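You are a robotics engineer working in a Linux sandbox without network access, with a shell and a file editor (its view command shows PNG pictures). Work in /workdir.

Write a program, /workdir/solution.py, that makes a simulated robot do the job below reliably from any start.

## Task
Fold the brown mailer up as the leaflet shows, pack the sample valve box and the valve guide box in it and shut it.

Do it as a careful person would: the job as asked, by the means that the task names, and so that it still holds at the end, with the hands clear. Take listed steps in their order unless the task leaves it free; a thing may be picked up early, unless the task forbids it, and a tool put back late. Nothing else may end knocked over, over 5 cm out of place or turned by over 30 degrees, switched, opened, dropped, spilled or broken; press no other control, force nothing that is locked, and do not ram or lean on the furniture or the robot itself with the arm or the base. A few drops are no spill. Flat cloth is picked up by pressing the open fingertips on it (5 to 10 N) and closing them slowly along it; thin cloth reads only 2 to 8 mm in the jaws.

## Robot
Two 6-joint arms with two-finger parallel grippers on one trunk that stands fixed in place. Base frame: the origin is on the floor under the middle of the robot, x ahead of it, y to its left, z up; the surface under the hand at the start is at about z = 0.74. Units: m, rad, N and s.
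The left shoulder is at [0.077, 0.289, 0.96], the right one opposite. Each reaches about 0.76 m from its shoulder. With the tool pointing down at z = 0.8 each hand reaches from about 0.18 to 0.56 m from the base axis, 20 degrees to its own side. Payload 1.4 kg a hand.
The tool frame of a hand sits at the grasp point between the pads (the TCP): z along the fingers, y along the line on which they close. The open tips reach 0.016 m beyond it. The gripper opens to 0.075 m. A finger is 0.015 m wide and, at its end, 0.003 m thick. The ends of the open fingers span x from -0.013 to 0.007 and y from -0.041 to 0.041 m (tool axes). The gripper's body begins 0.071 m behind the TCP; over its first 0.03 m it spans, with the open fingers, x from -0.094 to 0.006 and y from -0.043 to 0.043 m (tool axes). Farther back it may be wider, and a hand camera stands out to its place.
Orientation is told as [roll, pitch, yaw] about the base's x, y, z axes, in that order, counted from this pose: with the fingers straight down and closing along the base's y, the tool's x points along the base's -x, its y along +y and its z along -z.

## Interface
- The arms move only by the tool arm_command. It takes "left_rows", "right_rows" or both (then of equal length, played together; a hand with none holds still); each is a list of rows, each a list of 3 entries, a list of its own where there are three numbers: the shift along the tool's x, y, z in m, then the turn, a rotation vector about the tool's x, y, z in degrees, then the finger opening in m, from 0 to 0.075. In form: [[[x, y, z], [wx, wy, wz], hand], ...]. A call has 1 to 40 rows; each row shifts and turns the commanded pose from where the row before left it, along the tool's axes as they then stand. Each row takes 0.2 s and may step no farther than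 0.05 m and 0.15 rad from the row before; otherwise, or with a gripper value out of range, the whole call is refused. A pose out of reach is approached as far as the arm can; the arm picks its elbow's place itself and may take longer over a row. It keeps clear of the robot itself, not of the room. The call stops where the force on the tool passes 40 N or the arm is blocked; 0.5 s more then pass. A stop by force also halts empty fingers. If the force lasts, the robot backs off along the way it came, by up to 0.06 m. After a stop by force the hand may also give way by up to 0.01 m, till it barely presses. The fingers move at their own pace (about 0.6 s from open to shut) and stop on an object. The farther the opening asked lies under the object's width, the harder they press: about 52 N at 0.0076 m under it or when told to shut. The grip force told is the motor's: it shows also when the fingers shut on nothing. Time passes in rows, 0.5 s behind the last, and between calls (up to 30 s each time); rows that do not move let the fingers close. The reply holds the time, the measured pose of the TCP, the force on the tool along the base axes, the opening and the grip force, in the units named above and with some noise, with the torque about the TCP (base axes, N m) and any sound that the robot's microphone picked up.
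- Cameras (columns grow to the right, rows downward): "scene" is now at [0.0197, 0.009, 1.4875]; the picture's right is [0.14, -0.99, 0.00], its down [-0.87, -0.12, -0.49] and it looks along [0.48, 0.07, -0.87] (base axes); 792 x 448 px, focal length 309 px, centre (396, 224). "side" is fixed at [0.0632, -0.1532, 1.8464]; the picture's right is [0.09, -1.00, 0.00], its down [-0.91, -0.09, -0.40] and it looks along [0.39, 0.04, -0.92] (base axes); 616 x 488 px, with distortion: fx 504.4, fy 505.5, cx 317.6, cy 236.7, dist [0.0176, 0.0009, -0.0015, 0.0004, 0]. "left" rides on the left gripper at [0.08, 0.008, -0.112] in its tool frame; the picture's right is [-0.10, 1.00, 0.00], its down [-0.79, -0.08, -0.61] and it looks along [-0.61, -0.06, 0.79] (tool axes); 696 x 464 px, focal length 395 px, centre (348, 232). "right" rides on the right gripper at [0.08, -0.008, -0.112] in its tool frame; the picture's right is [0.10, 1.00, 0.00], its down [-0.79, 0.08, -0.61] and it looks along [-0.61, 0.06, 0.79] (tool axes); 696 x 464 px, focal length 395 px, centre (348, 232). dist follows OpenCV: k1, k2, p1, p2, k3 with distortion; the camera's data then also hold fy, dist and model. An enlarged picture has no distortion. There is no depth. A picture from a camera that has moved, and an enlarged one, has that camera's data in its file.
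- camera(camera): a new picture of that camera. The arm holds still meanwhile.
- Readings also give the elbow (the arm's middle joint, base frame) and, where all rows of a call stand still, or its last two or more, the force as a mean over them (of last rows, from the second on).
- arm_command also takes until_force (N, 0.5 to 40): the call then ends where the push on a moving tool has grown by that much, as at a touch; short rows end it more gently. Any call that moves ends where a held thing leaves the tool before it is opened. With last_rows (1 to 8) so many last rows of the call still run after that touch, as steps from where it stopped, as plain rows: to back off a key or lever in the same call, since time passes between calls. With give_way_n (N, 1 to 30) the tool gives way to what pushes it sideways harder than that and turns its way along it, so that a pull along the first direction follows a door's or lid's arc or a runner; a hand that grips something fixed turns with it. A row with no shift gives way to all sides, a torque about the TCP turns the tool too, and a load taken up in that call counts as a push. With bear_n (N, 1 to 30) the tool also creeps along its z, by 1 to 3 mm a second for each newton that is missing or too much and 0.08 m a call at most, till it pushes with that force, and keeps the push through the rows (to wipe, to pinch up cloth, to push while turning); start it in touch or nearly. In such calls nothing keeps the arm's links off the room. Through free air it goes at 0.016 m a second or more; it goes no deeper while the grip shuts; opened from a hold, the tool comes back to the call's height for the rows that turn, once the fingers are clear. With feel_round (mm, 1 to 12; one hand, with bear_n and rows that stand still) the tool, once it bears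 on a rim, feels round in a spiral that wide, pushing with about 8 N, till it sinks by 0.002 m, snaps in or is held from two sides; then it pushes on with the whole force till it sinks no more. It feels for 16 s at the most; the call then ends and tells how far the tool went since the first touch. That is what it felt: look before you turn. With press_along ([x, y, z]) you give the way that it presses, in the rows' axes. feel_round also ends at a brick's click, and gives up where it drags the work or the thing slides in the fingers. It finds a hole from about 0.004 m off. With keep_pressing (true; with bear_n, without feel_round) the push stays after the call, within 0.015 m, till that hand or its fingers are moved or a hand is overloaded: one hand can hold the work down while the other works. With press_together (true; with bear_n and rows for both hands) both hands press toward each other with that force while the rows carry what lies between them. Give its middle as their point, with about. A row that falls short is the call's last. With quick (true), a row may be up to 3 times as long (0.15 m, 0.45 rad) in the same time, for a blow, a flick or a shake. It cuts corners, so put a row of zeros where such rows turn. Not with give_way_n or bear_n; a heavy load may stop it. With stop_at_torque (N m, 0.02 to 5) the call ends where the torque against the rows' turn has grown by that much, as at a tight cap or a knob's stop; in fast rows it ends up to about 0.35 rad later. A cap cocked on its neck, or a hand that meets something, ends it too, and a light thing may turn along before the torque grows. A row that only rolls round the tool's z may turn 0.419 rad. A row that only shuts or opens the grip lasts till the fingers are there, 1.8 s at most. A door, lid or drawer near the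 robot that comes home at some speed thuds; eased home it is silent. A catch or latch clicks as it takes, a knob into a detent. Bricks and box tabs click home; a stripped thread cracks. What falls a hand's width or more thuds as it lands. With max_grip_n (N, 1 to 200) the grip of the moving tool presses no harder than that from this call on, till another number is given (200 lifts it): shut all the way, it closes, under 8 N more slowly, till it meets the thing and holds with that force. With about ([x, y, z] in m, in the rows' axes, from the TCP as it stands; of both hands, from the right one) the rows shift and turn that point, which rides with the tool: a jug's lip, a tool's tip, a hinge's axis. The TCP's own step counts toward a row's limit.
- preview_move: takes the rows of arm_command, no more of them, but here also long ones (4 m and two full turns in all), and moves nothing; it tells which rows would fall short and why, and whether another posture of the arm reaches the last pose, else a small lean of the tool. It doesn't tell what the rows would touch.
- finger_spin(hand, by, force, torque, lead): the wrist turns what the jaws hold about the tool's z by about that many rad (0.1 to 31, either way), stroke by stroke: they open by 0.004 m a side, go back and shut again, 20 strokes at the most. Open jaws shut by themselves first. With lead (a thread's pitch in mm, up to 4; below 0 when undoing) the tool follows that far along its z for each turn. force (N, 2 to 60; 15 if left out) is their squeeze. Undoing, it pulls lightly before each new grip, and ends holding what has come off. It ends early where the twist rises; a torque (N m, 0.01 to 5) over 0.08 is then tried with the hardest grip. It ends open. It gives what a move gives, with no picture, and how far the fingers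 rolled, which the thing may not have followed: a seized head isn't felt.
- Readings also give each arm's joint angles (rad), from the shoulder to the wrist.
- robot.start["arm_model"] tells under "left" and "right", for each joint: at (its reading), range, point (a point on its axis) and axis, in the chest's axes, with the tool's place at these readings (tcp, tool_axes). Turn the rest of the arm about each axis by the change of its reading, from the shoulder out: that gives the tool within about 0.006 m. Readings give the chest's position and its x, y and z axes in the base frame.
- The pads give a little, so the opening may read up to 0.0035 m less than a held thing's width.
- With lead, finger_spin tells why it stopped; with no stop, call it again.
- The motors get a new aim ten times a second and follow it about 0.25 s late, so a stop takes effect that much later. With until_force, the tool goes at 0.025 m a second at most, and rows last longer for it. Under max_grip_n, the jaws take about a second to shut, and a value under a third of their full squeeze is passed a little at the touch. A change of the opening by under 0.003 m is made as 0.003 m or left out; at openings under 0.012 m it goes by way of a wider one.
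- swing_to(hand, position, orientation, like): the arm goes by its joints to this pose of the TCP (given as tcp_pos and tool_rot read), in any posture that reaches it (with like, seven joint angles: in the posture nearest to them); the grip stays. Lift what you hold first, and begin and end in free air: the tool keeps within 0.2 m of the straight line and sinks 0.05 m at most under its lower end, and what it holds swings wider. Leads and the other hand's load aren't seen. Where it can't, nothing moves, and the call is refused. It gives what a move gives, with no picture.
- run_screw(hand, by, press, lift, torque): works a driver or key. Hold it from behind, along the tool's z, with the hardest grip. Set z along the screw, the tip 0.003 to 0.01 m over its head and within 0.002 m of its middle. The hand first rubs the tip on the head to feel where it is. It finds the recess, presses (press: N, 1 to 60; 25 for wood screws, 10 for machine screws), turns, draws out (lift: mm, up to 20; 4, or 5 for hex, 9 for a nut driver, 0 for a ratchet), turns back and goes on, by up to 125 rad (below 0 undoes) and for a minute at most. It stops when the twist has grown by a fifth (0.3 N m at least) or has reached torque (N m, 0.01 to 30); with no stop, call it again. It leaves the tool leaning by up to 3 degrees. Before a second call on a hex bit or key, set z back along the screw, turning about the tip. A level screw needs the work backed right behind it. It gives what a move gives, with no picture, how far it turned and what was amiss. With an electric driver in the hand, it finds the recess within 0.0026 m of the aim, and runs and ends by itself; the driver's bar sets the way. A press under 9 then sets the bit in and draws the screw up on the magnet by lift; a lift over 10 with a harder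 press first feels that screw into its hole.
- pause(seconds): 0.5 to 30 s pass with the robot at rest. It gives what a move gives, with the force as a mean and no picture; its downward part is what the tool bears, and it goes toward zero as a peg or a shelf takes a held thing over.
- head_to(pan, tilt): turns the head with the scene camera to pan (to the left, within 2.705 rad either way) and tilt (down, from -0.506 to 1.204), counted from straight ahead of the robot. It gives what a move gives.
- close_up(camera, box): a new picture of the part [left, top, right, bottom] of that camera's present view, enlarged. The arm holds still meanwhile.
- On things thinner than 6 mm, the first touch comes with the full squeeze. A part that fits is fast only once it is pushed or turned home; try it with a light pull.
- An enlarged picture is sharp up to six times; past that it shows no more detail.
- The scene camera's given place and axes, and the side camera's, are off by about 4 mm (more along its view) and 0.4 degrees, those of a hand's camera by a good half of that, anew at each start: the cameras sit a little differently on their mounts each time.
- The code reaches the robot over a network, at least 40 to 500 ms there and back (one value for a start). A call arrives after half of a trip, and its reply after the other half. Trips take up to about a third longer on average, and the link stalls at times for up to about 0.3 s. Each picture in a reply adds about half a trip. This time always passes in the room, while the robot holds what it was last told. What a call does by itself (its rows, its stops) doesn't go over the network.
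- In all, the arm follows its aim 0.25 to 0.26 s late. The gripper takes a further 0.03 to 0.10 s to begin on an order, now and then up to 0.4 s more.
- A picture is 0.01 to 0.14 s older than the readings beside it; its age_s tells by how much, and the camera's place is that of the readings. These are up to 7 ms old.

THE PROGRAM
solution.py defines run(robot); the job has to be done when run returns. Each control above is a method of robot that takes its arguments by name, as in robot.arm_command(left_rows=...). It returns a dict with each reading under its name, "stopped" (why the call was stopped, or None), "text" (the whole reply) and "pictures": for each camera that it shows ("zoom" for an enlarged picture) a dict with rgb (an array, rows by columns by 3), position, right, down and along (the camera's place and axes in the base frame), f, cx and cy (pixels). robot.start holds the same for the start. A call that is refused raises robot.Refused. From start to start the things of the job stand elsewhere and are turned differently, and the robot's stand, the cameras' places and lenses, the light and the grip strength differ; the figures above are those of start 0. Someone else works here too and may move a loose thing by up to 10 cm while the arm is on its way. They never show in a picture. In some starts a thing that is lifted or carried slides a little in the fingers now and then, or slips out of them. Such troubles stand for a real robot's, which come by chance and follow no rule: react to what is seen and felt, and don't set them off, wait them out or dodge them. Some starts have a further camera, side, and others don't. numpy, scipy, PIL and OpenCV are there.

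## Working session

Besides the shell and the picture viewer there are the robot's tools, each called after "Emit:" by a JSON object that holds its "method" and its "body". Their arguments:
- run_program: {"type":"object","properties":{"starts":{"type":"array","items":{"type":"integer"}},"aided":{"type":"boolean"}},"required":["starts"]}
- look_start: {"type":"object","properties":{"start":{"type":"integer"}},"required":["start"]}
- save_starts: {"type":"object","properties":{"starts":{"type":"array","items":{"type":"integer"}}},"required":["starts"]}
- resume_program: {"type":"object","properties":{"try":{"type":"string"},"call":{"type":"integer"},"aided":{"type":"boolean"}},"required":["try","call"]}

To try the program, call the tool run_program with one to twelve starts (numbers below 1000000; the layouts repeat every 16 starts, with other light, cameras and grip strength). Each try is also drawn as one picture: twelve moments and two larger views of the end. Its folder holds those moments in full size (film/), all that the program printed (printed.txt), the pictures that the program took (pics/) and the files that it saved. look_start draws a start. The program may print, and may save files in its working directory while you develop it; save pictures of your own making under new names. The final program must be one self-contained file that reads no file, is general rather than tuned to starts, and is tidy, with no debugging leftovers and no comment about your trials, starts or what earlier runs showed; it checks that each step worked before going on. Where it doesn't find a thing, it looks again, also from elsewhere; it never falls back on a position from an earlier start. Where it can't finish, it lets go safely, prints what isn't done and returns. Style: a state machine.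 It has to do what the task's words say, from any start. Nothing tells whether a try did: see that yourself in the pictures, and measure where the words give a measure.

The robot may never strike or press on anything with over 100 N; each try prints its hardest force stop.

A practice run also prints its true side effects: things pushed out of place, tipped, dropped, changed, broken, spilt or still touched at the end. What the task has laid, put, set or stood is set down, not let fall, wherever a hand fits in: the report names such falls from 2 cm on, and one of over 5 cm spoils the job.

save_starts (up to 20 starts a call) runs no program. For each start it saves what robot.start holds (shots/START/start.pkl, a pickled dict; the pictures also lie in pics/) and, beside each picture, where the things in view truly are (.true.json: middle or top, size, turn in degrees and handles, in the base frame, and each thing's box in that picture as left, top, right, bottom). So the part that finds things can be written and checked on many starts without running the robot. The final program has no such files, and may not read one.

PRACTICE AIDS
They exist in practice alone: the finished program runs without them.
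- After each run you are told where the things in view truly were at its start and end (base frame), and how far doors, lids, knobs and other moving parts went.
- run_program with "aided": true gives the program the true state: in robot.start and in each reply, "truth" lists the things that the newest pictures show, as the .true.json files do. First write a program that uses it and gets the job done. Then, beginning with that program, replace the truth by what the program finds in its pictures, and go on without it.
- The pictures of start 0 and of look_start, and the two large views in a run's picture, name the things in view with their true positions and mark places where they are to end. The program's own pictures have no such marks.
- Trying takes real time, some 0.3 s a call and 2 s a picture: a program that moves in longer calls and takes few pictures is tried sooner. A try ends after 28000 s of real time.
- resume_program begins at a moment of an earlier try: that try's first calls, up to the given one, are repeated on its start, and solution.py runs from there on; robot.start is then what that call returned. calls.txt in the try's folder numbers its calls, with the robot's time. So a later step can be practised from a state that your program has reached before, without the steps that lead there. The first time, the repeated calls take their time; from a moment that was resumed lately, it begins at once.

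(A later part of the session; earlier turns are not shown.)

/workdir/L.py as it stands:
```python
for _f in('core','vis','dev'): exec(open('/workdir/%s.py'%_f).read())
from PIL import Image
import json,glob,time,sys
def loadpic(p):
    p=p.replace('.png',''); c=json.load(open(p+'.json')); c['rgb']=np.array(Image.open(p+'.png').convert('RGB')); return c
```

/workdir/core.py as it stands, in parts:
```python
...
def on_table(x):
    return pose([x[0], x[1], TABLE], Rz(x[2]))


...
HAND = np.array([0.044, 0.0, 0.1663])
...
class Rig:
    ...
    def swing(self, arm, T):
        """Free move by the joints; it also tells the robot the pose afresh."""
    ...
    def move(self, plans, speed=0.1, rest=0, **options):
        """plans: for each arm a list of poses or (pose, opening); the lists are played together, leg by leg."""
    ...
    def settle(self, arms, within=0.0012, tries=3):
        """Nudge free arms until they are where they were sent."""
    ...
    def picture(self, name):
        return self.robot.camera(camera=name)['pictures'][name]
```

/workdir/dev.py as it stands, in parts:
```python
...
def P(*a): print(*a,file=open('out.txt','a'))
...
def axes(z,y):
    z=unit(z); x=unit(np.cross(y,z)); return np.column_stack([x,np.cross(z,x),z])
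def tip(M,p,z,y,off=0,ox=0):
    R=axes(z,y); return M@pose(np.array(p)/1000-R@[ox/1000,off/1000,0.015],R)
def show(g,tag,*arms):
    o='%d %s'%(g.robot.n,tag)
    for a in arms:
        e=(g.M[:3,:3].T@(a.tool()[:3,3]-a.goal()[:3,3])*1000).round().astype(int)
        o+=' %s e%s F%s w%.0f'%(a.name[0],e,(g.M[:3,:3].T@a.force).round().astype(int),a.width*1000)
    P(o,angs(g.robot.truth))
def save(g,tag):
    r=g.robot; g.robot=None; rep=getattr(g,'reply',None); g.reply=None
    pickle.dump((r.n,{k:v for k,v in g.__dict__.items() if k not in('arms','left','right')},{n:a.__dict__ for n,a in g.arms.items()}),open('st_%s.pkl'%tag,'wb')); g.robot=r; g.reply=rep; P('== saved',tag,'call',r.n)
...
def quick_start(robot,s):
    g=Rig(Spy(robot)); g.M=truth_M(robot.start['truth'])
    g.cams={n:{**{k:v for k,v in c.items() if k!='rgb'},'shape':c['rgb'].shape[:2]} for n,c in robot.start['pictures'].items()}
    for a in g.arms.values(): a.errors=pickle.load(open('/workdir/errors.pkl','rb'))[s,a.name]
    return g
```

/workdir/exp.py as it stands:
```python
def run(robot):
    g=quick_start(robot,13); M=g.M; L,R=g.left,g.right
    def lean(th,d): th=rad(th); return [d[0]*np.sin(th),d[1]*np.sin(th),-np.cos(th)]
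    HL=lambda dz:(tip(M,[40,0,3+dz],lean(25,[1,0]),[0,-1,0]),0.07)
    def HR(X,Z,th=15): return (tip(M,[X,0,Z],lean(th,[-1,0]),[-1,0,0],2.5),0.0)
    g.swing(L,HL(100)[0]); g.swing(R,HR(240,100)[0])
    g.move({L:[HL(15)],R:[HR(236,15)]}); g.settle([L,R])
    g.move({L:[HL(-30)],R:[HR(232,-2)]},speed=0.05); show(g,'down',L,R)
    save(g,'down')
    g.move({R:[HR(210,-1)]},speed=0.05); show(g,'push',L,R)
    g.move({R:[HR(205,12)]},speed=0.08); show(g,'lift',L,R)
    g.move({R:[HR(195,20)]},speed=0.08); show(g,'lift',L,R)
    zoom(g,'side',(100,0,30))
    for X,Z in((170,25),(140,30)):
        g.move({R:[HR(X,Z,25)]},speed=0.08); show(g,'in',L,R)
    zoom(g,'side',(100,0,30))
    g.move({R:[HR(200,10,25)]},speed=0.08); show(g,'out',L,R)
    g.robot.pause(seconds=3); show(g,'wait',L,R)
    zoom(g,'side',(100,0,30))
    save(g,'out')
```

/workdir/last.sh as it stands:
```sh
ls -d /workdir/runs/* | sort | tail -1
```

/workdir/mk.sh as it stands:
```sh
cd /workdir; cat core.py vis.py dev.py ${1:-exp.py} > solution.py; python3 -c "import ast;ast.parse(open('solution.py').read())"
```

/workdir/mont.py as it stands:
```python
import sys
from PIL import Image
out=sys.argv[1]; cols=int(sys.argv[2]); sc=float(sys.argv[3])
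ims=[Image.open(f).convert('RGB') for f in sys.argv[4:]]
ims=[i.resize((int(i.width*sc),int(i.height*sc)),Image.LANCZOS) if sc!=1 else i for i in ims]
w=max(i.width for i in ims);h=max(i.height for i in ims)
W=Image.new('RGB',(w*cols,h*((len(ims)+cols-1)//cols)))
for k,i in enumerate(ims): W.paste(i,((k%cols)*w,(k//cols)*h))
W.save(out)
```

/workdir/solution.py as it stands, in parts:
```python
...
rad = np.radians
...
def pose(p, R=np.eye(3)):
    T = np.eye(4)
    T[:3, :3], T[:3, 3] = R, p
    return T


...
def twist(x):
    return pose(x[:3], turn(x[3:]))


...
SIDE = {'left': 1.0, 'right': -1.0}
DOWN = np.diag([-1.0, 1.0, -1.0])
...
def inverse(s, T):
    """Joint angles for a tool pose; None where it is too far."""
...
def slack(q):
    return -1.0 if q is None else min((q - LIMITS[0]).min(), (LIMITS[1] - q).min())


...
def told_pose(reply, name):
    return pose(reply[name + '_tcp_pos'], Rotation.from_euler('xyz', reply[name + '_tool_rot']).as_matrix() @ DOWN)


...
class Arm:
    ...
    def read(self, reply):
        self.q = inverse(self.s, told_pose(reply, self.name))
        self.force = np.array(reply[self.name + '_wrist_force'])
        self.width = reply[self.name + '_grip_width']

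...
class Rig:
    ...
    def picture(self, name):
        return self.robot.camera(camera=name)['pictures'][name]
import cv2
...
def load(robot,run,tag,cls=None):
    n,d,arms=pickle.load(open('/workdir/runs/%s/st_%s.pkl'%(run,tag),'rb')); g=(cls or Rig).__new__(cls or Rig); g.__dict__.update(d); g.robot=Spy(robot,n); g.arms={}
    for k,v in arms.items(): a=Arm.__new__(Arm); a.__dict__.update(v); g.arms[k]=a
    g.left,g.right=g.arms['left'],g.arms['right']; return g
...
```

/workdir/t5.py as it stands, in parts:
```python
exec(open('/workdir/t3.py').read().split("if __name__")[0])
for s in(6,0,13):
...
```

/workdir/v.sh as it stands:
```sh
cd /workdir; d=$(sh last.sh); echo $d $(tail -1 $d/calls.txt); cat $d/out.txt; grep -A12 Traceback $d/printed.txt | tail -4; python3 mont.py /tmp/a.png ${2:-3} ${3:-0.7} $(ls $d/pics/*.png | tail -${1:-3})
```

Emit:
{"method": "run_program", "body": {"starts": [13], "aided": true}}

```text
start 13: the program crashed; ended at 0 s after 1 calls; force stops 0; side effects: none; picture: runs/013_start13/film.png
truly, at the start (base frame, m): brown mailer middle [0.356, -0.043, 0.741], turned -91.0 degrees; sample valve box middle [0.353, 0.221, 0.757], turned -167.0 degrees; brown mailer inside top [0.36, -0.043, 0.743], turned -91.0 degrees; valve guide box middle [0.416, -0.375, 0.75], turned 103.0 degrees; brown mailer left front ear middle [0.27, 0.073, 0.741], turned to -0.0 degrees (shut 90.0, open 0.0); brown mailer left outer wall middle [0.357, 0.082, 0.741], turned to -0.0 degrees (shut 90.0, open 0.0); brown mailer left wall top middle [0.357, 0.117, 0.741], turned to 0.0 degrees (shut 90.0, open 0.0); brown mailer left inner wall middle [0.358, 0.151, 0.741], turned to 0.0 degrees (shut 90.0, open 0.0); brown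 mailer right front ear middle [0.268, -0.157, 0.741], turned to -0.0 degrees (shut 90.0, open 0.0); brown mailer right outer wall middle [0.354, -0.168, 0.741], turned to -0.0 degrees (shut 90.0, open 0.0); brown mailer right wall top middle [0.354, -0.203, 0.741], turned to 0.0 degrees (shut 90.0, open 0.0); brown mailer front wall middle [0.268, -0.042, 0.741], turned to 0.0 degrees (shut 90.0, open 0.0); brown mailer right inner wall middle [0.354, -0.237, 0.741], turned to 0.0 degrees (shut 90.0, open 0.0); brown mailer left back ear middle [0.444, 0.071, 0.741], turned to 0.0 degrees (shut 90.0, open 0.0); brown mailer right back ear middle [0.441, -0.159, 0.741], turned to 0.0 degrees (shut 90.0, open 0.0); brown mailer back wall middle [0.444, -0.044, 0.741], turned to -0.0 degrees (shut 90.0, open 0.0)
truly, at the end (base frame, m): brown mailer middle [0.356, -0.043, 0.741], turned -91.0 degrees; sample valve box middle [0.353, 0.221, 0.757], turned -167.0 degrees; brown mailer inside top [0.36, -0.043, 0.743], turned -91.0 degrees; valve guide box middle [0.416, -0.375, 0.75], turned 103.0 degrees; brown mailer left front ear middle [0.27, 0.073, 0.741], turned to -0.0 degrees (shut 90.0, open 0.0); brown mailer left outer wall middle [0.357, 0.082, 0.741], turned to -0.0 degrees (shut 90.0, open 0.0); brown mailer left wall top middle [0.357, 0.117, 0.741], turned to 0.0 degrees (shut 90.0, open 0.0); brown mailer left inner wall middle [0.358, 0.151, 0.741], turned to 0.0 degrees (shut 90.0, open 0.0); brown mailer right front ear middle [0.268, -0.157, 0.741], turned to -0.0 degrees (shut 90.0, open 0.0); brown mailer right outer wall middle [0.354, -0.168, 0.741], turned to -0.0 degrees (shut 90.0, open 0.0); brown mailer right wall top middle [0.354,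 -0.203, 0.741], turned to 0.0 degrees (shut 90.0, open 0.0); brown mailer front wall middle [0.268, -0.042, 0.741], turned to 0.0 degrees (shut 90.0, open 0.0); brown mailer right inner wall middle [0.354, -0.237, 0.741], turned to 0.0 degrees (shut 90.0, open 0.0); brown mailer left back ear middle [0.444, 0.071, 0.741], turned to 0.0 degrees (shut 90.0, open 0.0); brown mailer right back ear middle [0.441, -0.159, 0.741], turned to 0.0 degrees (shut 90.0, open 0.0); brown mailer back wall middle [0.444, -0.044, 0.741], turned to -0.0 degrees (shut 90.0, open 0.0)
truly, parts that move: brown mailer left front ear turns from 90 (shut) to 0 (open) degrees: -0 at the start, -0 to -0 on the way, -0 at the end; brown mailer left outer wall turns from 90 (shut) to 0 (open) degrees: -0 at the start, -0 to -0 on the way, -0 at the end; brown mailer left wall top turns from 90 (shut) to 0 (open) degrees: 0 at the start, 0 to 0 on the way, 0 at the end; brown mailer left inner wall turns from 90 (shut) to 0 (open) degrees: 0 at the start, 0 to 0 on the way, 0 at the end; brown mailer right front ear turns from 90 (shut) to 0 (open) degrees: -0 at the start, -0 to -0 on the way, -0 at the end; brown mailer right outer wall turns from 90 (shut) to 0 (open) degrees: -0 at the start, -0 to -0 on the way, -0 at the end; brown mailer right wall top turns from 90 (shut) to 0 (open) degrees: 0 at the start, 0 to 0 on the way, 0 at the end; brown mailer front wall turns from 90 (shut) to 0 (open) degrees: 0 at the start, 0 to 0 on the way, 0 at the end
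Traceback (most recent call last):
  File "solution.py", line 460, in run
    g.swing(L,HL(100)[0]); g.swing(R,HR(240,100)[0])
    ~~~~~~~^^^^^^^^^^^^^^
  File "solution.py", line 231, in swing
    self.take(self.robot.swing_to(hand=arm.name, position=told[:3, 3].tolist(), orientation=rot.tolist(),
              ~~~~~~~~~~~~~~~~~~~^^^^^^^^^^^^^^^^^^^^^^^^^^^^^^^^^^^^^^^^^^^^^^^^^^^^^^^^^^^^^^^^^^^^^^^^
  File "solution.py", line 408, in g
    s.n+=1; r=f(**kw); s.truth=r.get('truth',s.truth); s.t=r.get('t',s.t)
              ~^^^^^^
Refused: it found no way there; nothing moved
```

```bash
cd /workdir && sh v.sh 3 3 0.7
```

```text
/workdir/runs/013_start13
    self.take(self.robot.swing_to(hand=arm.name, position=told[:3, 3].tolist(), orientation=rot.tolist(),
              ~~~~~~~~~~~~~~~~~~~^^^^^^^^^^^^^^^^^^^^^^^^^^^^^^^^^^^^^^^^^^^^^^^^^^^^^^^^^^^^^^^^^^^^^^^^
                                  like=[*q[:2], 0.0, *q[2:]]))
                                  ^^^^^^^^^^^^^^^^^^^^^^^^^^^tail: cannot open '/workdir/runs/013_start13/calls.txt' for reading: No such file or directory
cat: /workdir/runs/013_start13/out.txt: No such file or directory
```

```bash
cd /workdir && cat > fake.py <<'EOF'
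# offline dry run: checks reach only
import sys,pickle,os
src=open('/workdir/solution.py').read(); G={'__name__':'x'}; exec(src,G); globals().update({k:v for k,v in G.items() if k[:2]!='__'})
G['P']=lambda *a:None
G['save']=lambda *a:None
class Refused(Exception): pass
class Fake:
    Refused=Refused
    def __init__(s,n):
        s.start=pickle.load(open('/workdir/shots/%d/start.pkl'%n,'rb')); import json
        t=json.load(open('/workdir/shots/%d/pics/000_scene.true.json'%n)); s.start['truth']=t if isinstance(t,list) else t['things']
        s.T={a:told_pose(s.start,a) for a in SIDE}; s.w={a:0.075 for a in SIDE}; s.rows=0
    def rep(s):
        r={'stopped':None,'t':0,'pictures':{**s.start['pictures'],'zoom':s.start['pictures']['scene']}}
        for a in SIDE:
            r[a+'_tcp_pos']=s.T[a][:3,3]; r[a+'_tool_rot']=Rotation.from_matrix(s.T[a][:3,:3]@DOWN).as_euler('xyz'); r[a+'_wrist_force']=[0,0,0]; r[a+'_grip_width']=s.w[a]; r[a+'_finger_force']=0
        return r
    def swing_to(s,hand,position,orientation,like):
        s.T[hand]=pose(position,Rotation.from_euler('xyz',orientation).as_matrix()@DOWN); q=inverse(SIDE[hand],s.T[hand])
        if slack(q)<0.02: print('SWING LIMIT',hand,q)
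        return s.rep()
    def arm_command(s,**k):
        for a in SIDE:
            for r in k.get(a+'_rows',[]): s.T[a]=s.T[a]@twist(np.r_[r[0],rad(r[1])]); s.w[a]=r[2]
        return s.rep()
    def __getattr__(s,k): return lambda **kw:s.rep()
f=Fake(int(sys.argv[1]))
ol=G['load']
def ld(robot,*a,**k):
    g=ol(robot,*a,**k)
    for n,arm in g.arms.items(): f.T[n]=arm.told.copy()
    return g
G['load']=ld
G['run'](f); print('dry run ok')
EOF
python3 fake.py 13
```

```text
SWING LIMIT left [0.761 0.504 1.828 0.422 1.258 2.397]Traceback (most recent call last):
  File "/workdir/fake.py", line 34, in <module>
    G['run'](f); print('dry run ok')
    ~~~~~~~~^^^
  File "<string>", line 461, in run
  File "<string>", line 260, in move
x.Stuck: the left arm does not reach ([0.762 0.538 1.853 0.363 1.258 2.398])
```

```bash
cd /workdir && sed -i 's/lean(25,\[1,0\]),\[0,-1,0\]/lean(25,[1,0]),[0,1,0]/' exp.py && sh mk.sh && python3 fake.py 13
```

```text
dry run ok
```

Emit:
{"method": "run_program", "body": {"starts": [13], "aided": true}}

```text
start 13: the program crashed; ended at 0 s after 1 calls; force stops 0; side effects: none; picture: runs/014_start13/film.png
truly, at the start (base frame, m): brown mailer middle [0.356, -0.043, 0.741], turned -91.0 degrees; sample valve box middle [0.353, 0.221, 0.757], turned -167.0 degrees; brown mailer inside top [0.36, -0.043, 0.743], turned -91.0 degrees; valve guide box middle [0.416, -0.375, 0.75], turned 103.0 degrees; brown mailer left front ear middle [0.27, 0.073, 0.741], turned to -0.0 degrees (shut 90.0, open 0.0); brown mailer left outer wall middle [0.357, 0.082, 0.741], turned to -0.0 degrees (shut 90.0, open 0.0); brown mailer left wall top middle [0.357, 0.117, 0.741], turned to 0.0 degrees (shut 90.0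, open 0.0); brown mailer left inner wall middle [0.358, 0.151, 0.741], turned to 0.0 degrees (shut 90.0, open 0.0); brown mailer right front ear middle [0.268, -0.157, 0.741], turned to -0.0 degrees (shut 90.0, open 0.0); brown mailer right outer wall middle [0.354, -0.168, 0.741], turned to -0.0 degrees (shut 90.0, open 0.0); brown mailer right wall top middle [0.354, -0.203, 0.741], turned to 0.0 degrees (shut 90.0, open 0.0); brown mailer front wall middle [0.268, -0.042, 0.741], turned to 0.0 degrees (shut 90.0, open 0.0); brown mailer right inner wall middle [0.354, -0.237, 0.741], turned to 0.0 degrees (shut 90.0, open 0.0); brown mailer left back ear middle [0.444, 0.071, 0.741], turned to 0.0 degrees (shut 90.0, open 0.0); brown mailer right back ear middle [0.441, -0.159, 0.741], turned to 0.0 degrees (shut 90.0, open 0.0); brown mailer back wall middle [0.444, -0.044, 0.741], turned to -0.0 degrees (shut 90.0, open 0.0)
truly, at the end (base frame, m): brown mailer middle [0.356, -0.043, 0.741], turned -91.0 degrees; sample valve box middle [0.353, 0.221, 0.757], turned -167.0 degrees; brown mailer inside top [0.36, -0.043, 0.743], turned -91.0 degrees; valve guide box middle [0.416, -0.375, 0.75], turned 103.0 degrees; brown mailer left front ear middle [0.27, 0.073, 0.741], turned to -0.0 degrees (shut 90.0, open 0.0); brown mailer left outer wall middle [0.357, 0.082, 0.741], turned to -0.0 degrees (shut 90.0, open 0.0); brown mailer left wall top middle [0.357, 0.117, 0.741], turned to 0.0 degrees (shut 90.0, open 0.0); brown mailer left inner wall middle [0.358, 0.151, 0.741], turned to 0.0 degrees (shut 90.0, open 0.0); brown mailer right front ear middle [0.268, -0.157, 0.741], turned to -0.0 degrees (shut 90.0, open 0.0); brown mailer right outer wall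 middle [0.354, -0.168, 0.741], turned to -0.0 degrees (shut 90.0, open 0.0); brown mailer right wall top middle [0.354, -0.203, 0.741], turned to 0.0 degrees (shut 90.0, open 0.0); brown mailer front wall middle [0.268, -0.042, 0.741], turned to 0.0 degrees (shut 90.0, open 0.0); brown mailer right inner wall middle [0.354, -0.237, 0.741], turned to 0.0 degrees (shut 90.0, open 0.0); brown mailer left back ear middle [0.444, 0.071, 0.741], turned to 0.0 degrees (shut 90.0, open 0.0); brown mailer right back ear middle [0.441, -0.159, 0.741], turned to 0.0 degrees (shut 90.0, open 0.0); brown mailer back wall middle [0.444, -0.044, 0.741], turned to -0.0 degrees (shut 90.0, open 0.0)
truly, parts that move: brown mailer left front ear turns from 90 (shut) to 0 (open) degrees: -0 at the start, -0 to -0 on the way, -0 at the end; brown mailer left outer wall turns from 90 (shut) to 0 (open) degrees: -0 at the start, -0 to -0 on the way, -0 at the end; brown mailer left wall top turns from 90 (shut) to 0 (open) degrees: 0 at the start, 0 to 0 on the way, 0 at the end; brown mailer left inner wall turns from 90 (shut) to 0 (open) degrees: 0 at the start, 0 to 0 on the way, 0 at the end; brown mailer right front ear turns from 90 (shut) to 0 (open) degrees: -0 at the start, -0 to -0 on the way, -0 at the end; brown mailer right outer wall turns from 90 (shut) to 0 (open) degrees: -0 at the start, -0 to -0 on the way, -0 at the end; brown mailer right wall top turns from 90 (shut) to 0 (open) degrees: 0 at the start, 0 to 0 on the way, 0 at the end; brown mailer front wall turns from 90 (shut) to 0 (open) degrees: 0 at the start, 0 to 0 on the way, 0 at the end
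Traceback (most recent call last):
  File "solution.py", line 460, in run
    g.swing(L,HL(100)[0]); g.swing(R,HR(240,100)[0])
    ~~~~~~~^^^^^^^^^^^^^^
  File "solution.py", line 231, in swing
    self.take(self.robot.swing_to(hand=arm.name, position=told[:3, 3].tolist(), orientation=rot.tolist(),
              ~~~~~~~~~~~~~~~~~~~^^^^^^^^^^^^^^^^^^^^^^^^^^^^^^^^^^^^^^^^^^^^^^^^^^^^^^^^^^^^^^^^^^^^^^^^
  File "solution.py", line 408, in g
    s.n+=1; r=f(**kw); s.truth=r.get('truth',s.truth); s.t=r.get('t',s.t)
              ~^^^^^^
Refused: it found no way there; nothing moved
```

```bash
cd /workdir && sh v.sh 3 3 0.7
```

```text
/workdir/runs/014_start13
    self.take(self.robot.swing_to(hand=arm.name, position=told[:3, 3].tolist(), orientation=rot.tolist(),
              ~~~~~~~~~~~~~~~~~~~^^^^^^^^^^^^^^^^^^^^^^^^^^^^^^^^^^^^^^^^^^^^^^^^^^^^^^^^^^^^^^^^^^^^^^^^
                                  like=[*q[:2], 0.0, *q[2:]]))
                                  ^^^^^^^^^^^^^^^^^^^^^^^^^^^tail: cannot open '/workdir/runs/014_start13/calls.txt' for reading: No such file or directory
cat: /workdir/runs/014_start13/out.txt: No such file or directory
```

```bash
cd /workdir && sed -i 's/g.swing(L,HL(100)\[0\]); g.swing(R,HR(240,100)\[0\])/g.swing(R,HR(240,100)[0]); g.swing(L,HL(100)[0])/' exp.py && cat > tail.py <<'EOF'
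_run=run
def run(robot):
    import traceback
    try: _run(robot)
    except Exception as e: P('EXC',type(e).__name__,str(e)[:200],[(f.name,f.lineno) for f in traceback.extract_tb(e.__traceback__)][1:5])
EOF
sed -i 's/\${1:-exp.py} >/${1:-exp.py} tail.py >/' mk.sh; sed -i "s/G\['run'\](f)/G['_run'](f)/" fake.py; sh mk.sh && python3 fake.py 13
```

```text
dry run ok
```

Emit:
{"method": "run_program", "body": {"starts": [13], "aided": true}}

```text
start 13: the program ran to its end; ended at 15 s after 13 calls; force stops 1, the hardest at 40 N; side effects: sample box is still touched; picture: runs/015_start13/film.png
truly, at the start (base frame, m): brown mailer middle [0.356, -0.043, 0.741], turned -91.0 degrees; sample valve box middle [0.353, 0.221, 0.757], turned -167.0 degrees; brown mailer inside top [0.36, -0.043, 0.743], turned -91.0 degrees; valve guide box middle [0.416, -0.375, 0.75], turned 103.0 degrees; brown mailer left front ear middle [0.27, 0.073, 0.741], turned to -0.0 degrees (shut 90.0, open 0.0); brown mailer left outer wall middle [0.357, 0.082, 0.741], turned to -0.0 degrees (shut 90.0, open 0.0); brown mailer left wall top middle [0.357, 0.117, 0.741], turned to 0.0 degrees (shut 90.0, open 0.0); brown mailer left inner wall middle [0.358, 0.151, 0.741], turned to 0.0 degrees (shut 90.0, open 0.0); brown mailer right front ear middle [0.268, -0.157, 0.741], turned to -0.0 degrees (shut 90.0, open 0.0); brown mailer right outer wall middle [0.354, -0.168, 0.741], turned to -0.0 degrees (shut 90.0, open 0.0); brown mailer right wall top middle [0.354, -0.203, 0.741], turned to 0.0 degrees (shut 90.0, open 0.0); brown mailer front wall middle [0.268, -0.042, 0.741], turned to 0.0 degrees (shut 90.0, open 0.0); brown mailer right inner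 wall middle [0.354, -0.237, 0.741], turned to 0.0 degrees (shut 90.0, open 0.0); brown mailer left back ear middle [0.444, 0.071, 0.741], turned to 0.0 degrees (shut 90.0, open 0.0); brown mailer right back ear middle [0.441, -0.159, 0.741], turned to 0.0 degrees (shut 90.0, open 0.0); brown mailer back wall middle [0.444, -0.044, 0.741], turned to -0.0 degrees (shut 90.0, open 0.0)
truly, at the end (base frame, m): brown mailer middle [0.357, -0.034, 0.741], turned -91.0 degrees; sample valve box middle [0.353, 0.221, 0.757], turned -167.0 degrees; brown mailer inside top [0.361, -0.034, 0.743], turned -91.0 degrees; valve guide box middle [0.416, -0.375, 0.75], turned 103.0 degrees; brown mailer right inner wall middle [0.355, -0.228, 0.743], turned to 0.7 degrees (shut 90.0, open 0.0); brown mailer right wall top middle [0.356, -0.194, 0.742], turned to 0.7 degrees (shut 90.0, open 0.0); brown mailer right outer wall middle [0.356, -0.159, 0.742], turned to 0.2 degrees (shut 90.0, open 0.0); brown mailer back wall middle [0.445, -0.035, 0.742], turned to 0.0 degrees (shut 90.0, open 0.0); brown mailer front wall middle [0.269, -0.033, 0.742], turned to 1.3 degrees (shut 90.0, open 0.0); brown mailer right back ear middle [0.443, -0.15, 0.742], turned to 0.1 degrees (shut 90.0, open 0.0); brown mailer right front ear middle [0.269, -0.148, 0.742], turned to 0.0 degrees (shut 90.0, open 0.0); brown mailer left outer wall middle [0.358, 0.091, 0.742], turned to 0.1 degrees (shut 90.0, open 0.0); brown mailer lid middle [0.531, -0.036, 0.742], turned to -0.0 degrees (shut 90.0, open 0.0); brown mailer left back ear middle [0.445, 0.08, 0.742], turned to 0.1 degrees (shut 90.0, open 0.0); brown mailer left front ear middle [0.271, 0.082, 0.742], turned to 0.0 degrees (shut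 90.0, open 0.0); brown mailer right lid wing middle [0.531, -0.141, 0.742], turned to 0.0 degrees (shut 90.0, open 0.0)
truly, parts that move: brown mailer left front ear turns from 90 (shut) to 0 (open) degrees: -0 at the start, -0 to -0 on the way, 0 at the end; brown mailer left outer wall turns from 90 (shut) to 0 (open) degrees: -0 at the start, -0 to 0.1 on the way, 0.1 at the end; brown mailer left wall top turns from 90 (shut) to 0 (open) degrees: 0 at the start, 0 to 0 on the way, 0 at the end; brown mailer left inner wall turns from 90 (shut) to 0 (open) degrees: 0 at the start, 0 to 0 on the way, 0 at the end; brown mailer right front ear turns from 90 (shut) to 0 (open) degrees: -0 at the start, -0 to -0 on the way, 0 at the end; brown mailer right outer wall turns from 90 (shut) to 0 (open) degrees: -0 at the start, -0 to 1.7 on the way, 0.2 at the end; brown mailer right wall top turns from 90 (shut) to 0 (open) degrees: 0 at the start, 0 to 4.5 on the way, 0.7 at the end; brown mailer front wall turns from 90 (shut) to 0 (open) degrees: 0 at the start, 0 to 1.3 on the way, 1.3 at the end
```

```bash
cd /workdir && sh v.sh 3 3 0.7
```

```text
/workdir/runs/015_start13 13 14.7 s arm_command
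7 down l e[ 2 -1 30] F[-6 -2 14] w69 r e[ 1 -4  4] F[ 1 -2  6] w0 M(356 -43 0)-91/0
== saved down call 7
8 push l e[ 2 -1 30] F[-5 -2 16] w69 r e[12 -2  3] F[6 0 5] w0 M(356 -43 0)-91/0
9 lift l e[ 2 -1 30] F[-6 -3 16] w69 r e[17 -2 -3] F[ 7 -1 -1] w0 rI=1 rO=2 rT=1 M(356 -43 0)-91/0
10 lift l e[ 2 -1 30] F[-7 -4 16] w69 r e[24 -2 -4] F[ 7 -1  0] w0 rI=4 rO=2 rT=4 M(356 -43 0)-91/0
  ~ 11 3.67 times; it has an f, cx and cy of its own 
12 in l e[ 2 -1 30] F[-6 -4 17] w69 r e[ 46  -2 -11] F[11 -1  2] w0 rI=5 rT=4 M(356 -43 0)-91/0
  ~ 13 stops so far 1, the hardest at 40 N
  ~ 13 stopped in row 2 (left hand) the force on the tool passed its limit at 40 N (the readings are from after the stop); the commanded
EXC Stuck a move was cut short: stopped in row 2 (left hand): the force on the tool passed its limit at 40 N (the readings are from after the stop); the commanded pose is now the measured one [('run', 469), ('move', 264), ('send', 242)]
```

```bash
cd /workdir && d=runs/015_start13; python3 mont.py /tmp/a.png 2 0.9 $(ls $d/pics/*.png | tail -1) $(ls $d/film/*.png | tail -1); ls $d/film
```

```text
00_0s.png
01_0s.png
02_6s.png
03_6s.png
04_6s.png
05_6s.png
06_11s.png
07_11s.png
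08_11s.png
09_11s.png
10_15s.png
11_15s.png
```

View /tmp/a.png

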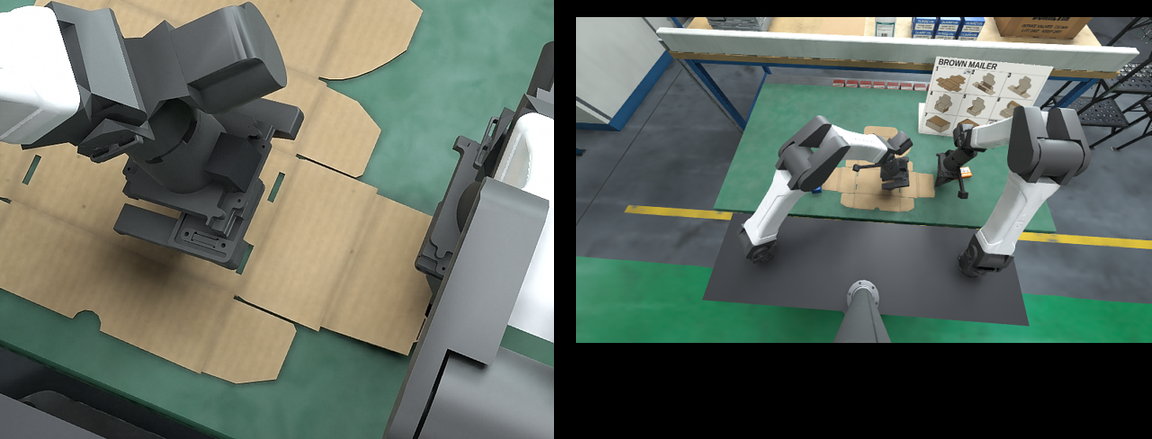

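```bash
cd /workdir && cat > exp.py <<'EOF'
def run(robot):
    g=load(robot,'015_start13','down'); M=g.M; L,R=g.left,g.right
    def lean(th,d): th=rad(th); return [d[0]*np.sin(th),d[1]*np.sin(th),-np.cos(th)]
    def HR(X,Z,th=15): return (tip(M,[X,0,Z],lean(th,[-1,0]),[-1,0,0],2.5),0.0)
    g.move({R:[HR(207,-1)]},speed=0.05); show(g,'push',L,R)
    g.move({R:[HR(205,20)]},speed=0.08); show(g,'lift',R)
    g.move({R:[HR(195,40,25)]},speed=0.08); show(g,'lift',R)
    g.move({R:[HR(180,55,40)]},speed=0.08); show(g,'lift',R)
    g.picture('right')
    for X,Z in((160,55),(140,55),(120,55),(105,55)):
        g.move({R:[HR(X,Z,50)]},speed=0.08); show(g,'in',L,R)
    g.picture('right')
    save(g,'in')
    for X,Z in((120,45),(140,35),(170,20),(240,20)):
        g.move({R:[HR(X,Z,50)]},speed=0.08); show(g,'out',R)
    g.robot.pause(seconds=3); show(g,'wait',L,R)
    g.picture('right')
    save(g,'out')
EOF
sh mk.sh; python3 fake.py 13
```

```text
dry run ok
```

Emit:
{"method": "resume_program", "body": {"try": "015_start13", "call": 7, "aided": true}}

```text
start 13: the program ran to its end; ended at 28 s after 16 calls; force stops 0; side effects: sample box is still touched; picture: runs/016_start13/film.png
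truly, at the start (base frame, m): brown mailer middle [0.356, -0.043, 0.741], turned -91.0 degrees; sample valve box middle [0.353, 0.221, 0.757], turned -167.0 degrees; brown mailer inside top [0.36, -0.043, 0.743], turned -91.0 degrees; valve guide box middle [0.416, -0.375, 0.75], turned 103.0 degrees; brown mailer left front ear middle [0.27, 0.073, 0.741], turned to -0.0 degrees (shut 90.0, open 0.0); brown mailer left outer wall middle [0.357, 0.082, 0.741], turned to -0.0 degrees (shut 90.0, open 0.0); brown mailer left wall top middle [0.357, 0.117, 0.741], turned to 0.0 degrees (shut 90.0, open 0.0); brown mailer left inner wall middle [0.358, 0.151, 0.741], turned to 0.0 degrees (shut 90.0, open 0.0); brown mailer right front ear middle [0.268, -0.157, 0.741], turned to -0.0 degrees (shut 90.0, open 0.0); brown mailer right outer wall middle [0.354, -0.168, 0.741], turned to -0.0 degrees (shut 90.0, open 0.0); brown mailer right wall top middle [0.354, -0.203, 0.741], turned to 0.0 degrees (shut 90.0, open 0.0); brown mailer front wall middle [0.268, -0.042, 0.741], turned to 0.0 degrees (shut 90.0, open 0.0); brown mailer right inner wall middle [0.354, -0.237, 0.741], turned to 0.0 degrees (shut 90.0, open 0.0); brown mailer left back ear middle [0.444, 0.071, 0.741], turned to 0.0 degrees (shut 90.0, open 0.0); brown mailer right back ear middle [0.441, -0.159, 0.741], turned to 0.0 degrees (shut 90.0, open 0.0); brown mailer back wall middle [0.444, -0.044, 0.741], turned to -0.0 degrees (shut 90.0, open 0.0)
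truly, at the end (base frame, m): brown mailer middle [0.356, -0.043, 0.741], turned -91.0 degrees; sample valve box middle [0.353, 0.221, 0.757], turned -167.0 degrees; brown mailer inside top [0.36, -0.043, 0.743], turned -91.0 degrees; valve guide box middle [0.416, -0.375, 0.75], turned 103.0 degrees; brown mailer right inner wall middle [0.354, -0.237, 0.742], turned to 0.3 degrees (shut 90.0, open 0.0); brown mailer right outer wall middle [0.355, -0.168, 0.741], turned to 0.0 degrees (shut 90.0, open 0.0); brown mailer back wall middle [0.444, -0.044, 0.741], turned to 0.0 degrees (shut 90.0, open 0.0); brown mailer front wall middle [0.268, -0.042, 0.742], turned to 0.0 degrees (shut 90.0, open 0.0); brown mailer right wall top middle [0.354, -0.203, 0.742], turned to 0.1 degrees (shut 90.0, open 0.0); brown mailer right back ear middle [0.442, -0.159, 0.741], turned to 0.0 degrees (shut 90.0, open 0.0); brown mailer right front ear middle [0.268, -0.157, 0.742], turned to 0.0 degrees (shut 90.0, open 0.0); brown mailer left outer wall middle [0.357, 0.082, 0.741], turned to 0.0 degrees (shut 90.0, open 0.0); brown mailer left back ear middle [0.444, 0.071, 0.742], turned to 0.0 degrees (shut 90.0, open 0.0); brown mailer left front ear middle [0.271, 0.073, 0.742], turned to -0.0 degrees (shut 90.0, open 0.0); brown mailer lid middle [0.53, -0.045, 0.741], turned to -0.0 degrees (shut 90.0, open 0.0); brown mailer right lid wing middle [0.53, -0.15, 0.741], turned to 0.0 degrees (shut 90.0, open 0.0)
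truly, parts that move: brown mailer left front ear turns from 90 (shut) to 0 (open) degrees: -0 at the start, -0 to -0 on the way, -0 at the end; brown mailer left outer wall turns from 90 (shut) to 0 (open) degrees: -0 at the start, -0 to -0 on the way, 0 at the end; brown mailer left wall top turns from 90 (shut) to 0 (open) degrees: 0 at the start, 0 to 0 on the way, 0 at the end; brown mailer left inner wall turns from 90 (shut) to 0 (open) degrees: 0 at the start, 0 to 0 on the way, 0 at the end; brown mailer right front ear turns from 90 (shut) to 0 (open) degrees: -0 at the start, -0 to -0 on the way, 0 at the end; brown mailer right outer wall turns from 90 (shut) to 0 (open) degrees: -0 at the start, -0 to 3.5 on the way, 0 at the end; brown mailer right wall top turns from 90 (shut) to 0 (open) degrees: 0 at the start, 0 to 3.2 on the way, 0.1 at the end; brown mailer front wall turns from 90 (shut) to 0 (open) degrees: 0 at the start, 0 to 0 on the way, 0 at the end
```

```bash
cd /workdir && sh v.sh 3 3 0.6
```

```text
/workdir/runs/016_start13 23 27.9 s camera
8 push l e[ 1 -1 30] F[-6 -3 15] w69 r e[15 -3  3] F[5 0 6] w0 M(356 -43 0)-91/0
9 lift r e[16 -3 -3] F[ 4 -1 -1] w0 rI=3 rO=4 rT=3 M(356 -43 0)-91/0
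10 lift r e[ 2  0 -1] F[ 0 -1 -1] w0 M(356 -43 0)-91/0
11 lift r e[ 0  0 -1] F[-1 -1  0] w0 M(356 -43 0)-91/0
13 in l e[ 2 -1 30] F[-7 -4 16] w69 r e[ 0  1 -1] F[-1 -2  0] w0 M(356 -43 0)-91/0
14 in l e[ 2 -1 30] F[-5 -3 15] w69 r e[ 0 -1 -1] F[1 1 0] w0 M(356 -43 0)-91/0
15 in l e[ 2 -1 30] F[-5 -3 16] w69 r e[ 1  0 -1] F[ 1  1 -1] w0 M(356 -43 0)-91/0
16 in l e[ 2 -1 30] F[-5 -4 15] w69 r e[ 0 -1 -1] F[ 1  0 -2] w0 M(356 -43 0)-91/0
== saved in call 17
18 out r e[ 0 -1 -1] F[-1 -1  1] w0 M(356 -43 0)-91/0
19 out r e[ 0 -1 -2] F[-2 -1  0] w0 M(356 -43 0)-91/0
20 out r e[1 0 0] F[ 0 -1  1] w0 M(356 -43 0)-91/0
21 out r e[1 1 0] F[-2 -1  1] w0 M(356 -43 0)-91/0
22 wait l e[ 2 -1 30] F[-6 -4 16] w69 r e[1 1 0] F[-2 -1  1] w0 M(356 -43 0)-91/0
== saved out call 23
```

```bash
cd /workdir
cat > exp.py <<'EOF'
def crease(g,a,p,out,length,sq=10,press=32,roll=60,speed=0.09,d=7,flip=1,quick=False):
    out=np.array([*out,0.]); up=np.array([0,0,1.]); p=np.array([*p,3.])-out*d
    def H(th,dz,w,cmd=None):
        th=rad(th); z=out*np.sin(th)-up*np.cos(th); y=out*np.cos(th)+up*np.sin(th)
        return (tip(g.M,p+up*dz,z,y*flip,-flip*w/2),(w if cmd is None else cmd)/1000)
    w0=min(75,length+d+7); w1=length+d
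    g.move({a:[H(-2,40,w0)]},speed=0.2,max_grip_n=200); g.move({a:[H(-2,8,w0)]}); g.settle([a])
    g.move({a:[H(-2,-press,w0)]},speed=0.08); show(g,'press',a)
    g.move({a:[H(-2,-press,w1,w1-20)]},speed=0.08,max_grip_n=sq,rest=4); show(g,'sq %.1f'%g.reply[a.name+'_finger_force'],a)
    g.move({a:[H(roll,-press,w1-3,w1-20)]},speed=speed); show(g,'roll %.1f'%g.reply[a.name+'_finger_force'],a)
    g.move({a:[H(roll,-press,75)]},speed=0.08,max_grip_n=200,rest=2); show(g,'open',a)
    T=H(roll,-press,75)[0]; B=T@pose([0,0,-0.03]); B[2,3]+=0.05
    g.move({a:[B]}); show(g,'off',a)
    g.move({a:[H(0,110,75)]},speed=0.2); show(g,'up',a)
def run(robot):
    g=quick_start(robot,13); M=g.M; L,R=g.left,g.right
    g.swing(R,tip(M,[190,0,100],[0,0,-1],[-1,0,0])); g.swing(L,tip(M,[-190,0,150],[0,0,-1],[-1,0,0]))
    g.picture('scene'); g.picture('side'); save(g,'ready')
    crease(g,R,(163.1,0),(1,0),60.3,flip=-1); g.picture('right')
    crease(g,R,(90,85),(1,0),51.5,flip=-1); g.picture('right')
    g.picture('scene')
EOF
sh mk.sh; python3 fake.py 13
```

```text
Traceback (most recent call last):
  File "/workdir/fake.py", line 34, in <module>
    G['_run'](f); print('dry run ok')
    ~~~~~~~~~^^^
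  File "<string>", line 473, in run
  File "<string>", line 467, in crease
  File "<string>", line 260, in move
x.Stuck: the right arm does not reach ([0.63  1.196 1.193 1.569 2.318 1.024])
```

```bash
cd /workdir && cat > reach.py <<'EOF'
exec(open('/workdir/L.py').read())
def ok(s,p,z):
    for a in range(0,360,45):
        y=np.cross(z,[np.cos(rad(a)),np.sin(rad(a)),0.01]); R=axes(z,y)
        q=inverse(s,pose(np.array(p)-R@[0,0,.015],R))
        if slack(q)>0.05: return True
    return False
print('max lean, tool z pointing to: fwd(+x) left back right ; RIGHT arm; z=0.75')
for x in(0.25,0.33,0.41,0.5,0.58):
    o='x=%.2f '%x
    for y in(0.2,0.1,0,-0.1,-0.2,-0.3):
        o+=' |y%5.2f'%y
        for d in((1,0),(0,1),(-1,0),(0,-1)):
            g=[th for th in range(0,91,5) if ok(-1,[x,y,0.75],[d[0]*np.sin(rad(th)),d[1]*np.sin(rad(th)),-np.cos(rad(th))])]
            o+=' %2d%s'%(max(g),'' if min(g)==0 else '*') if g else '  -'
    print(o)
EOF
python3 reach.py
```

```text
max lean, tool z pointing to: fwd(+x) left back right ; RIGHT arm; z=0.75
x=0.25  |y 0.20 85 80  5  0 |y 0.10 85 75 35 20 |y 0.00 85 70 45 35 |y-0.10 85 85 55 55 |y-0.20 80 90 60 70 |y-0.30 25 90 60 90
x=0.33  |y 0.20 90* 90*  -  - |y 0.10 90 80 15 10 |y 0.00 85 80 30 30 |y-0.10 75 85 40 50 |y-0.20 60 90 45 65 |y-0.30 45 80 45 80
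x=0.41  |y 0.20 90* 90*  -  - |y 0.10 90 90  0  0 |y 0.00 85 85 15 20 |y-0.10 75 85 30 40 |y-0.20 60 85 30 60 |y-0.30 60 75 30 75
x=0.50  |y 0.20 90* 90*  -  - |y 0.10 90* 90*  -  - |y 0.00 85 90  0  0 |y-0.10 75 85 10 25 |y-0.20 70 75 15 45 |y-0.30 65 65 15 65
x=0.58  |y 0.20 85* 85*  -  - |y 0.10 90* 90*  -  - |y 0.00 90* 90*  -  - |y-0.10 85* 85*  -  - |y-0.20 80 65  0 20 |y-0.30 75 35  0 35
```

```bash
cd /workdir && sed -i 's/60.3,flip=-1)/60.3,flip=-1,roll=52)/; s/(90,85),(1,0),51.5,flip=-1)/(90,-85),(1,0),51.5,flip=-1,roll=50)/' exp.py && sh mk.sh; python3 fake.py 13
```

```text
Traceback (most recent call last):
  File "/workdir/fake.py", line 34, in <module>
    G['_run'](f); print('dry run ok')
    ~~~~~~~~~^^^
  File "<string>", line 474, in run
  File "<string>", line 467, in crease
  File "<string>", line 260, in move
x.Stuck: the right arm does not reach ([0.876 0.963 1.384 1.553 2.053 1.133])
```

```bash
cd /workdir && sed -i 's/51.5,flip=-1,roll=50)/51.5,flip=-1,roll=42)/' exp.py && sh mk.sh; python3 fake.py 13
```

```text
dry run ok
```

Emit:
{"method": "run_program", "body": {"starts": [13], "aided": true}}

```text
start 13: the program ran to its end; ended at 35 s after 29 calls; force stops 0; side effects: none; picture: runs/017_start13/film.png
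truly, at the start (base frame, m): brown mailer middle [0.356, -0.043, 0.741], turned -91.0 degrees; sample valve box middle [0.353, 0.221, 0.757], turned -167.0 degrees; brown mailer inside top [0.36, -0.043, 0.743], turned -91.0 degrees; valve guide box middle [0.416, -0.375, 0.75], turned 103.0 degrees; brown mailer left front ear middle [0.27, 0.073, 0.741], turned to -0.0 degrees (shut 90.0, open 0.0); brown mailer left outer wall middle [0.357, 0.082, 0.741], turned to -0.0 degrees (shut 90.0, open 0.0); brown mailer left wall top middle [0.357, 0.117, 0.741], turned to 0.0 degrees (shut 90.0, open 0.0); brown mailer left inner wall middle [0.358, 0.151, 0.741], turned to 0.0 degrees (shut 90.0, open 0.0); brown mailer right front ear middle [0.268, -0.157, 0.741], turned to -0.0 degrees (shut 90.0, open 0.0); brown mailer right outer wall middle [0.354, -0.168, 0.741], turned to -0.0 degrees (shut 90.0, open 0.0); brown mailer right wall top middle [0.354, -0.203, 0.741], turned to 0.0 degrees (shut 90.0, open 0.0); brown mailer front wall middle [0.268, -0.042, 0.741], turned to 0.0 degrees (shut 90.0, open 0.0); brown mailer right inner wall middle [0.354, -0.237, 0.741], turned to 0.0 degrees (shut 90.0, open 0.0); brown mailer left back ear middle [0.444, 0.071, 0.741], turned to 0.0 degrees (shut 90.0, open 0.0); brown mailer right back ear middle [0.441, -0.159, 0.741], turned to 0.0 degrees (shut 90.0, open 0.0); brown mailer back wall middle [0.444, -0.044, 0.741], turned to -0.0 degrees (shut 90.0, open 0.0)
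truly, at the end (base frame, m): brown mailer middle [0.352, -0.039, 0.742], turned -90.0 degrees; sample valve box middle [0.353, 0.221, 0.757], turned -167.0 degrees; brown mailer inside top [0.356, -0.039, 0.743], turned -90.0 degrees; valve guide box middle [0.416, -0.375, 0.75], turned 103.0 degrees; brown mailer right front ear middle [0.265, -0.153, 0.75], turned to 18.7 degrees (shut 90.0, open 0.0); brown mailer right outer wall middle [0.352, -0.164, 0.742], turned to 0.1 degrees (shut 90.0, open 0.0); brown mailer right wall top middle [0.352, -0.199, 0.742], turned to -0.5 degrees (shut 90.0, open 0.0); brown mailer right inner wall middle [0.352, -0.232, 0.75], turned to 15.8 degrees (shut 90.0, open 0.0); brown mailer left inner wall middle [0.353, 0.155, 0.742], turned to 0.0 degrees (shut 90.0, open 0.0); brown mailer left wall top middle [0.353, 0.121, 0.742], turned to 0.0 degrees (shut 90.0, open 0.0); brown mailer front wall middle [0.265, -0.039, 0.742], turned to 0.0 degrees (shut 90.0, open 0.0); brown mailer left outer wall middle [0.353, 0.086, 0.742], turned to 0.0 degrees (shut 90.0, open 0.0); brown mailer left back ear middle [0.439, 0.076, 0.742], turned to 0.0 degrees (shut 90.0, open 0.0); brown mailer left front ear middle [0.266, 0.076, 0.742], turned to 0.0 degrees (shut 90.0, open 0.0); brown mailer right back ear middle [0.439, -0.154, 0.742], turned to 0.0 degrees (shut 90.0, open 0.0); brown mailer back wall middle [0.441, -0.039, 0.742], turned to -0.0 degrees (shut 90.0, open 0.0)
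truly, parts that move: brown mailer left front ear turns from 90 (shut) to 0 (open) degrees: -0 at the start, -0 to -0 on the way, 0 at the end; brown mailer left outer wall turns from 90 (shut) to 0 (open) degrees: -0 at the start, -0 to 0.1 on the way, 0 at the end; brown mailer left wall top turns from 90 (shut) to 0 (open) degrees: 0 at the start, 0 to 0 on the way, 0 at the end; brown mailer left inner wall turns from 90 (shut) to 0 (open) degrees: 0 at the start, 0 to 0 on the way, 0 at the end; brown mailer right front ear turns from 90 (shut) to 0 (open) degrees: -0 at the start, -0 to 46.8 on the way, 18.7 at the end; brown mailer right outer wall turns from 90 (shut) to 0 (open) degrees: -0 at the start, -0 to 0.1 on the way, 0.1 at the end; brown mailer right wall top turns from 90 (shut) to 0 (open) degrees: 0 at the start, -1.1 to 0.2 on the way, -0.5 at the end; brown mailer front wall turns from 90 (shut) to 0 (open) degrees: 0 at the start, 0 to 0 on the way, 0 at the end
```

```bash
cd /workdir && sh v.sh 3 3 0.6
```

```text
/workdir/runs/017_start13 29 35.2 s camera
== saved ready call 4
10 press r e[ 0  0 31] F[ 2 -2 27] w75 M(356 -43 1)-91/0
11 sq 5.7 r e[ 3  0 31] F[ 3  0 24] w70 M(356 -45 1)-91/0
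12 roll 0.0 r e[ 5  0 28] F[ 0 -1 10] w50 rI=17 rT=-1 M(354 -44 1)-90/0
13 open r e[ 6  1 33] F[-4  2  9] w75 rI=16 M(354 -44 1)-90/0
14 off r e[ 1 -1 -1] F[ 0  0 -1] w75 rI=16 M(354 -39 1)-91/0
15 up r e[-1  0 -1] F[-1  3  0] w75 rI=16 M(354 -39 1)-91/0
22 press r e[ 1 -3 28] F[ 6 -1 34] w64 rI=16 M(354 -39 1)-91/0
23 sq 17.2 r e[ 0 -1 29] F[ 5  0 31] w54 rI=16 M(353 -40 1)-90/0
24 roll 9.6 r e[ 2 -1 31] F[-3  1 13] w49 rFE=47 rI=16 M(353 -40 1)-90/0
25 open r e[ 2  0 32] F[-5  1 13] w74 rFE=19 rI=16 M(353 -40 1)-90/0
26 off r e[ 0 -1 -1] F[ 2  0 -1] w75 rFE=19 rI=16 M(352 -39 1)-90/0
27 up r e[-1  1  0] F[-3  2  1] w75 rFE=19 rI=16 M(352 -39 1)-90/0
```

```bash
cd /workdir
cat > exp.py <<'EOF'
def lean(th,d): th=rad(th); return [d[0]*np.sin(th),d[1]*np.sin(th),-np.cos(th)]
def run(robot):
    g=load(robot,'017_start13','ready'); L,R=g.left,g.right; g.robot.n=29
    g.M=M=on_table([0.352,-0.039,rad(-90.3)])
    def HR(a,r=42,th=50):
        a=rad(a); return (tip(M,[90+r*np.cos(a)+1.5*np.sin(a),-85,1.5+r*np.sin(a)-1.5*np.cos(a)],lean(th,[-1,0]),[-1,0,0],2.5),0.0)
    HL=lambda dz:(tip(M,[-10,-85,3+dz],lean(20,[1,0]),[-1,0,0],-0)@pose([0,0,0]),0.0)
    g.swing(R,HR(30,120)[0]); g.swing(L,HL(100)[0])
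    g.move({L:[HL(15)],R:[HR(8,70)]}); g.move({L:[HL(-25)],R:[HR(8)]},speed=0.05); g.settle([R]); show(g,'in',L,R)
    save(g,'in')
    for top in(60,90,110,130,150):
        g.move({R:[HR(a,42,50 if a<100 else 30) for a in range(10,top+1,10)]},speed=0.08); show(g,'top',R)
        g.move({R:[HR(a,42,50 if a<100 else 30) for a in range(top,top-51,-10)]},speed=0.08); show(g,'   back',R)
    g.robot.pause(seconds=20); show(g,'wait')
    g.picture('right')
EOF
sh mk.sh; python3 fake.py 13
```

```text
dry run ok
```

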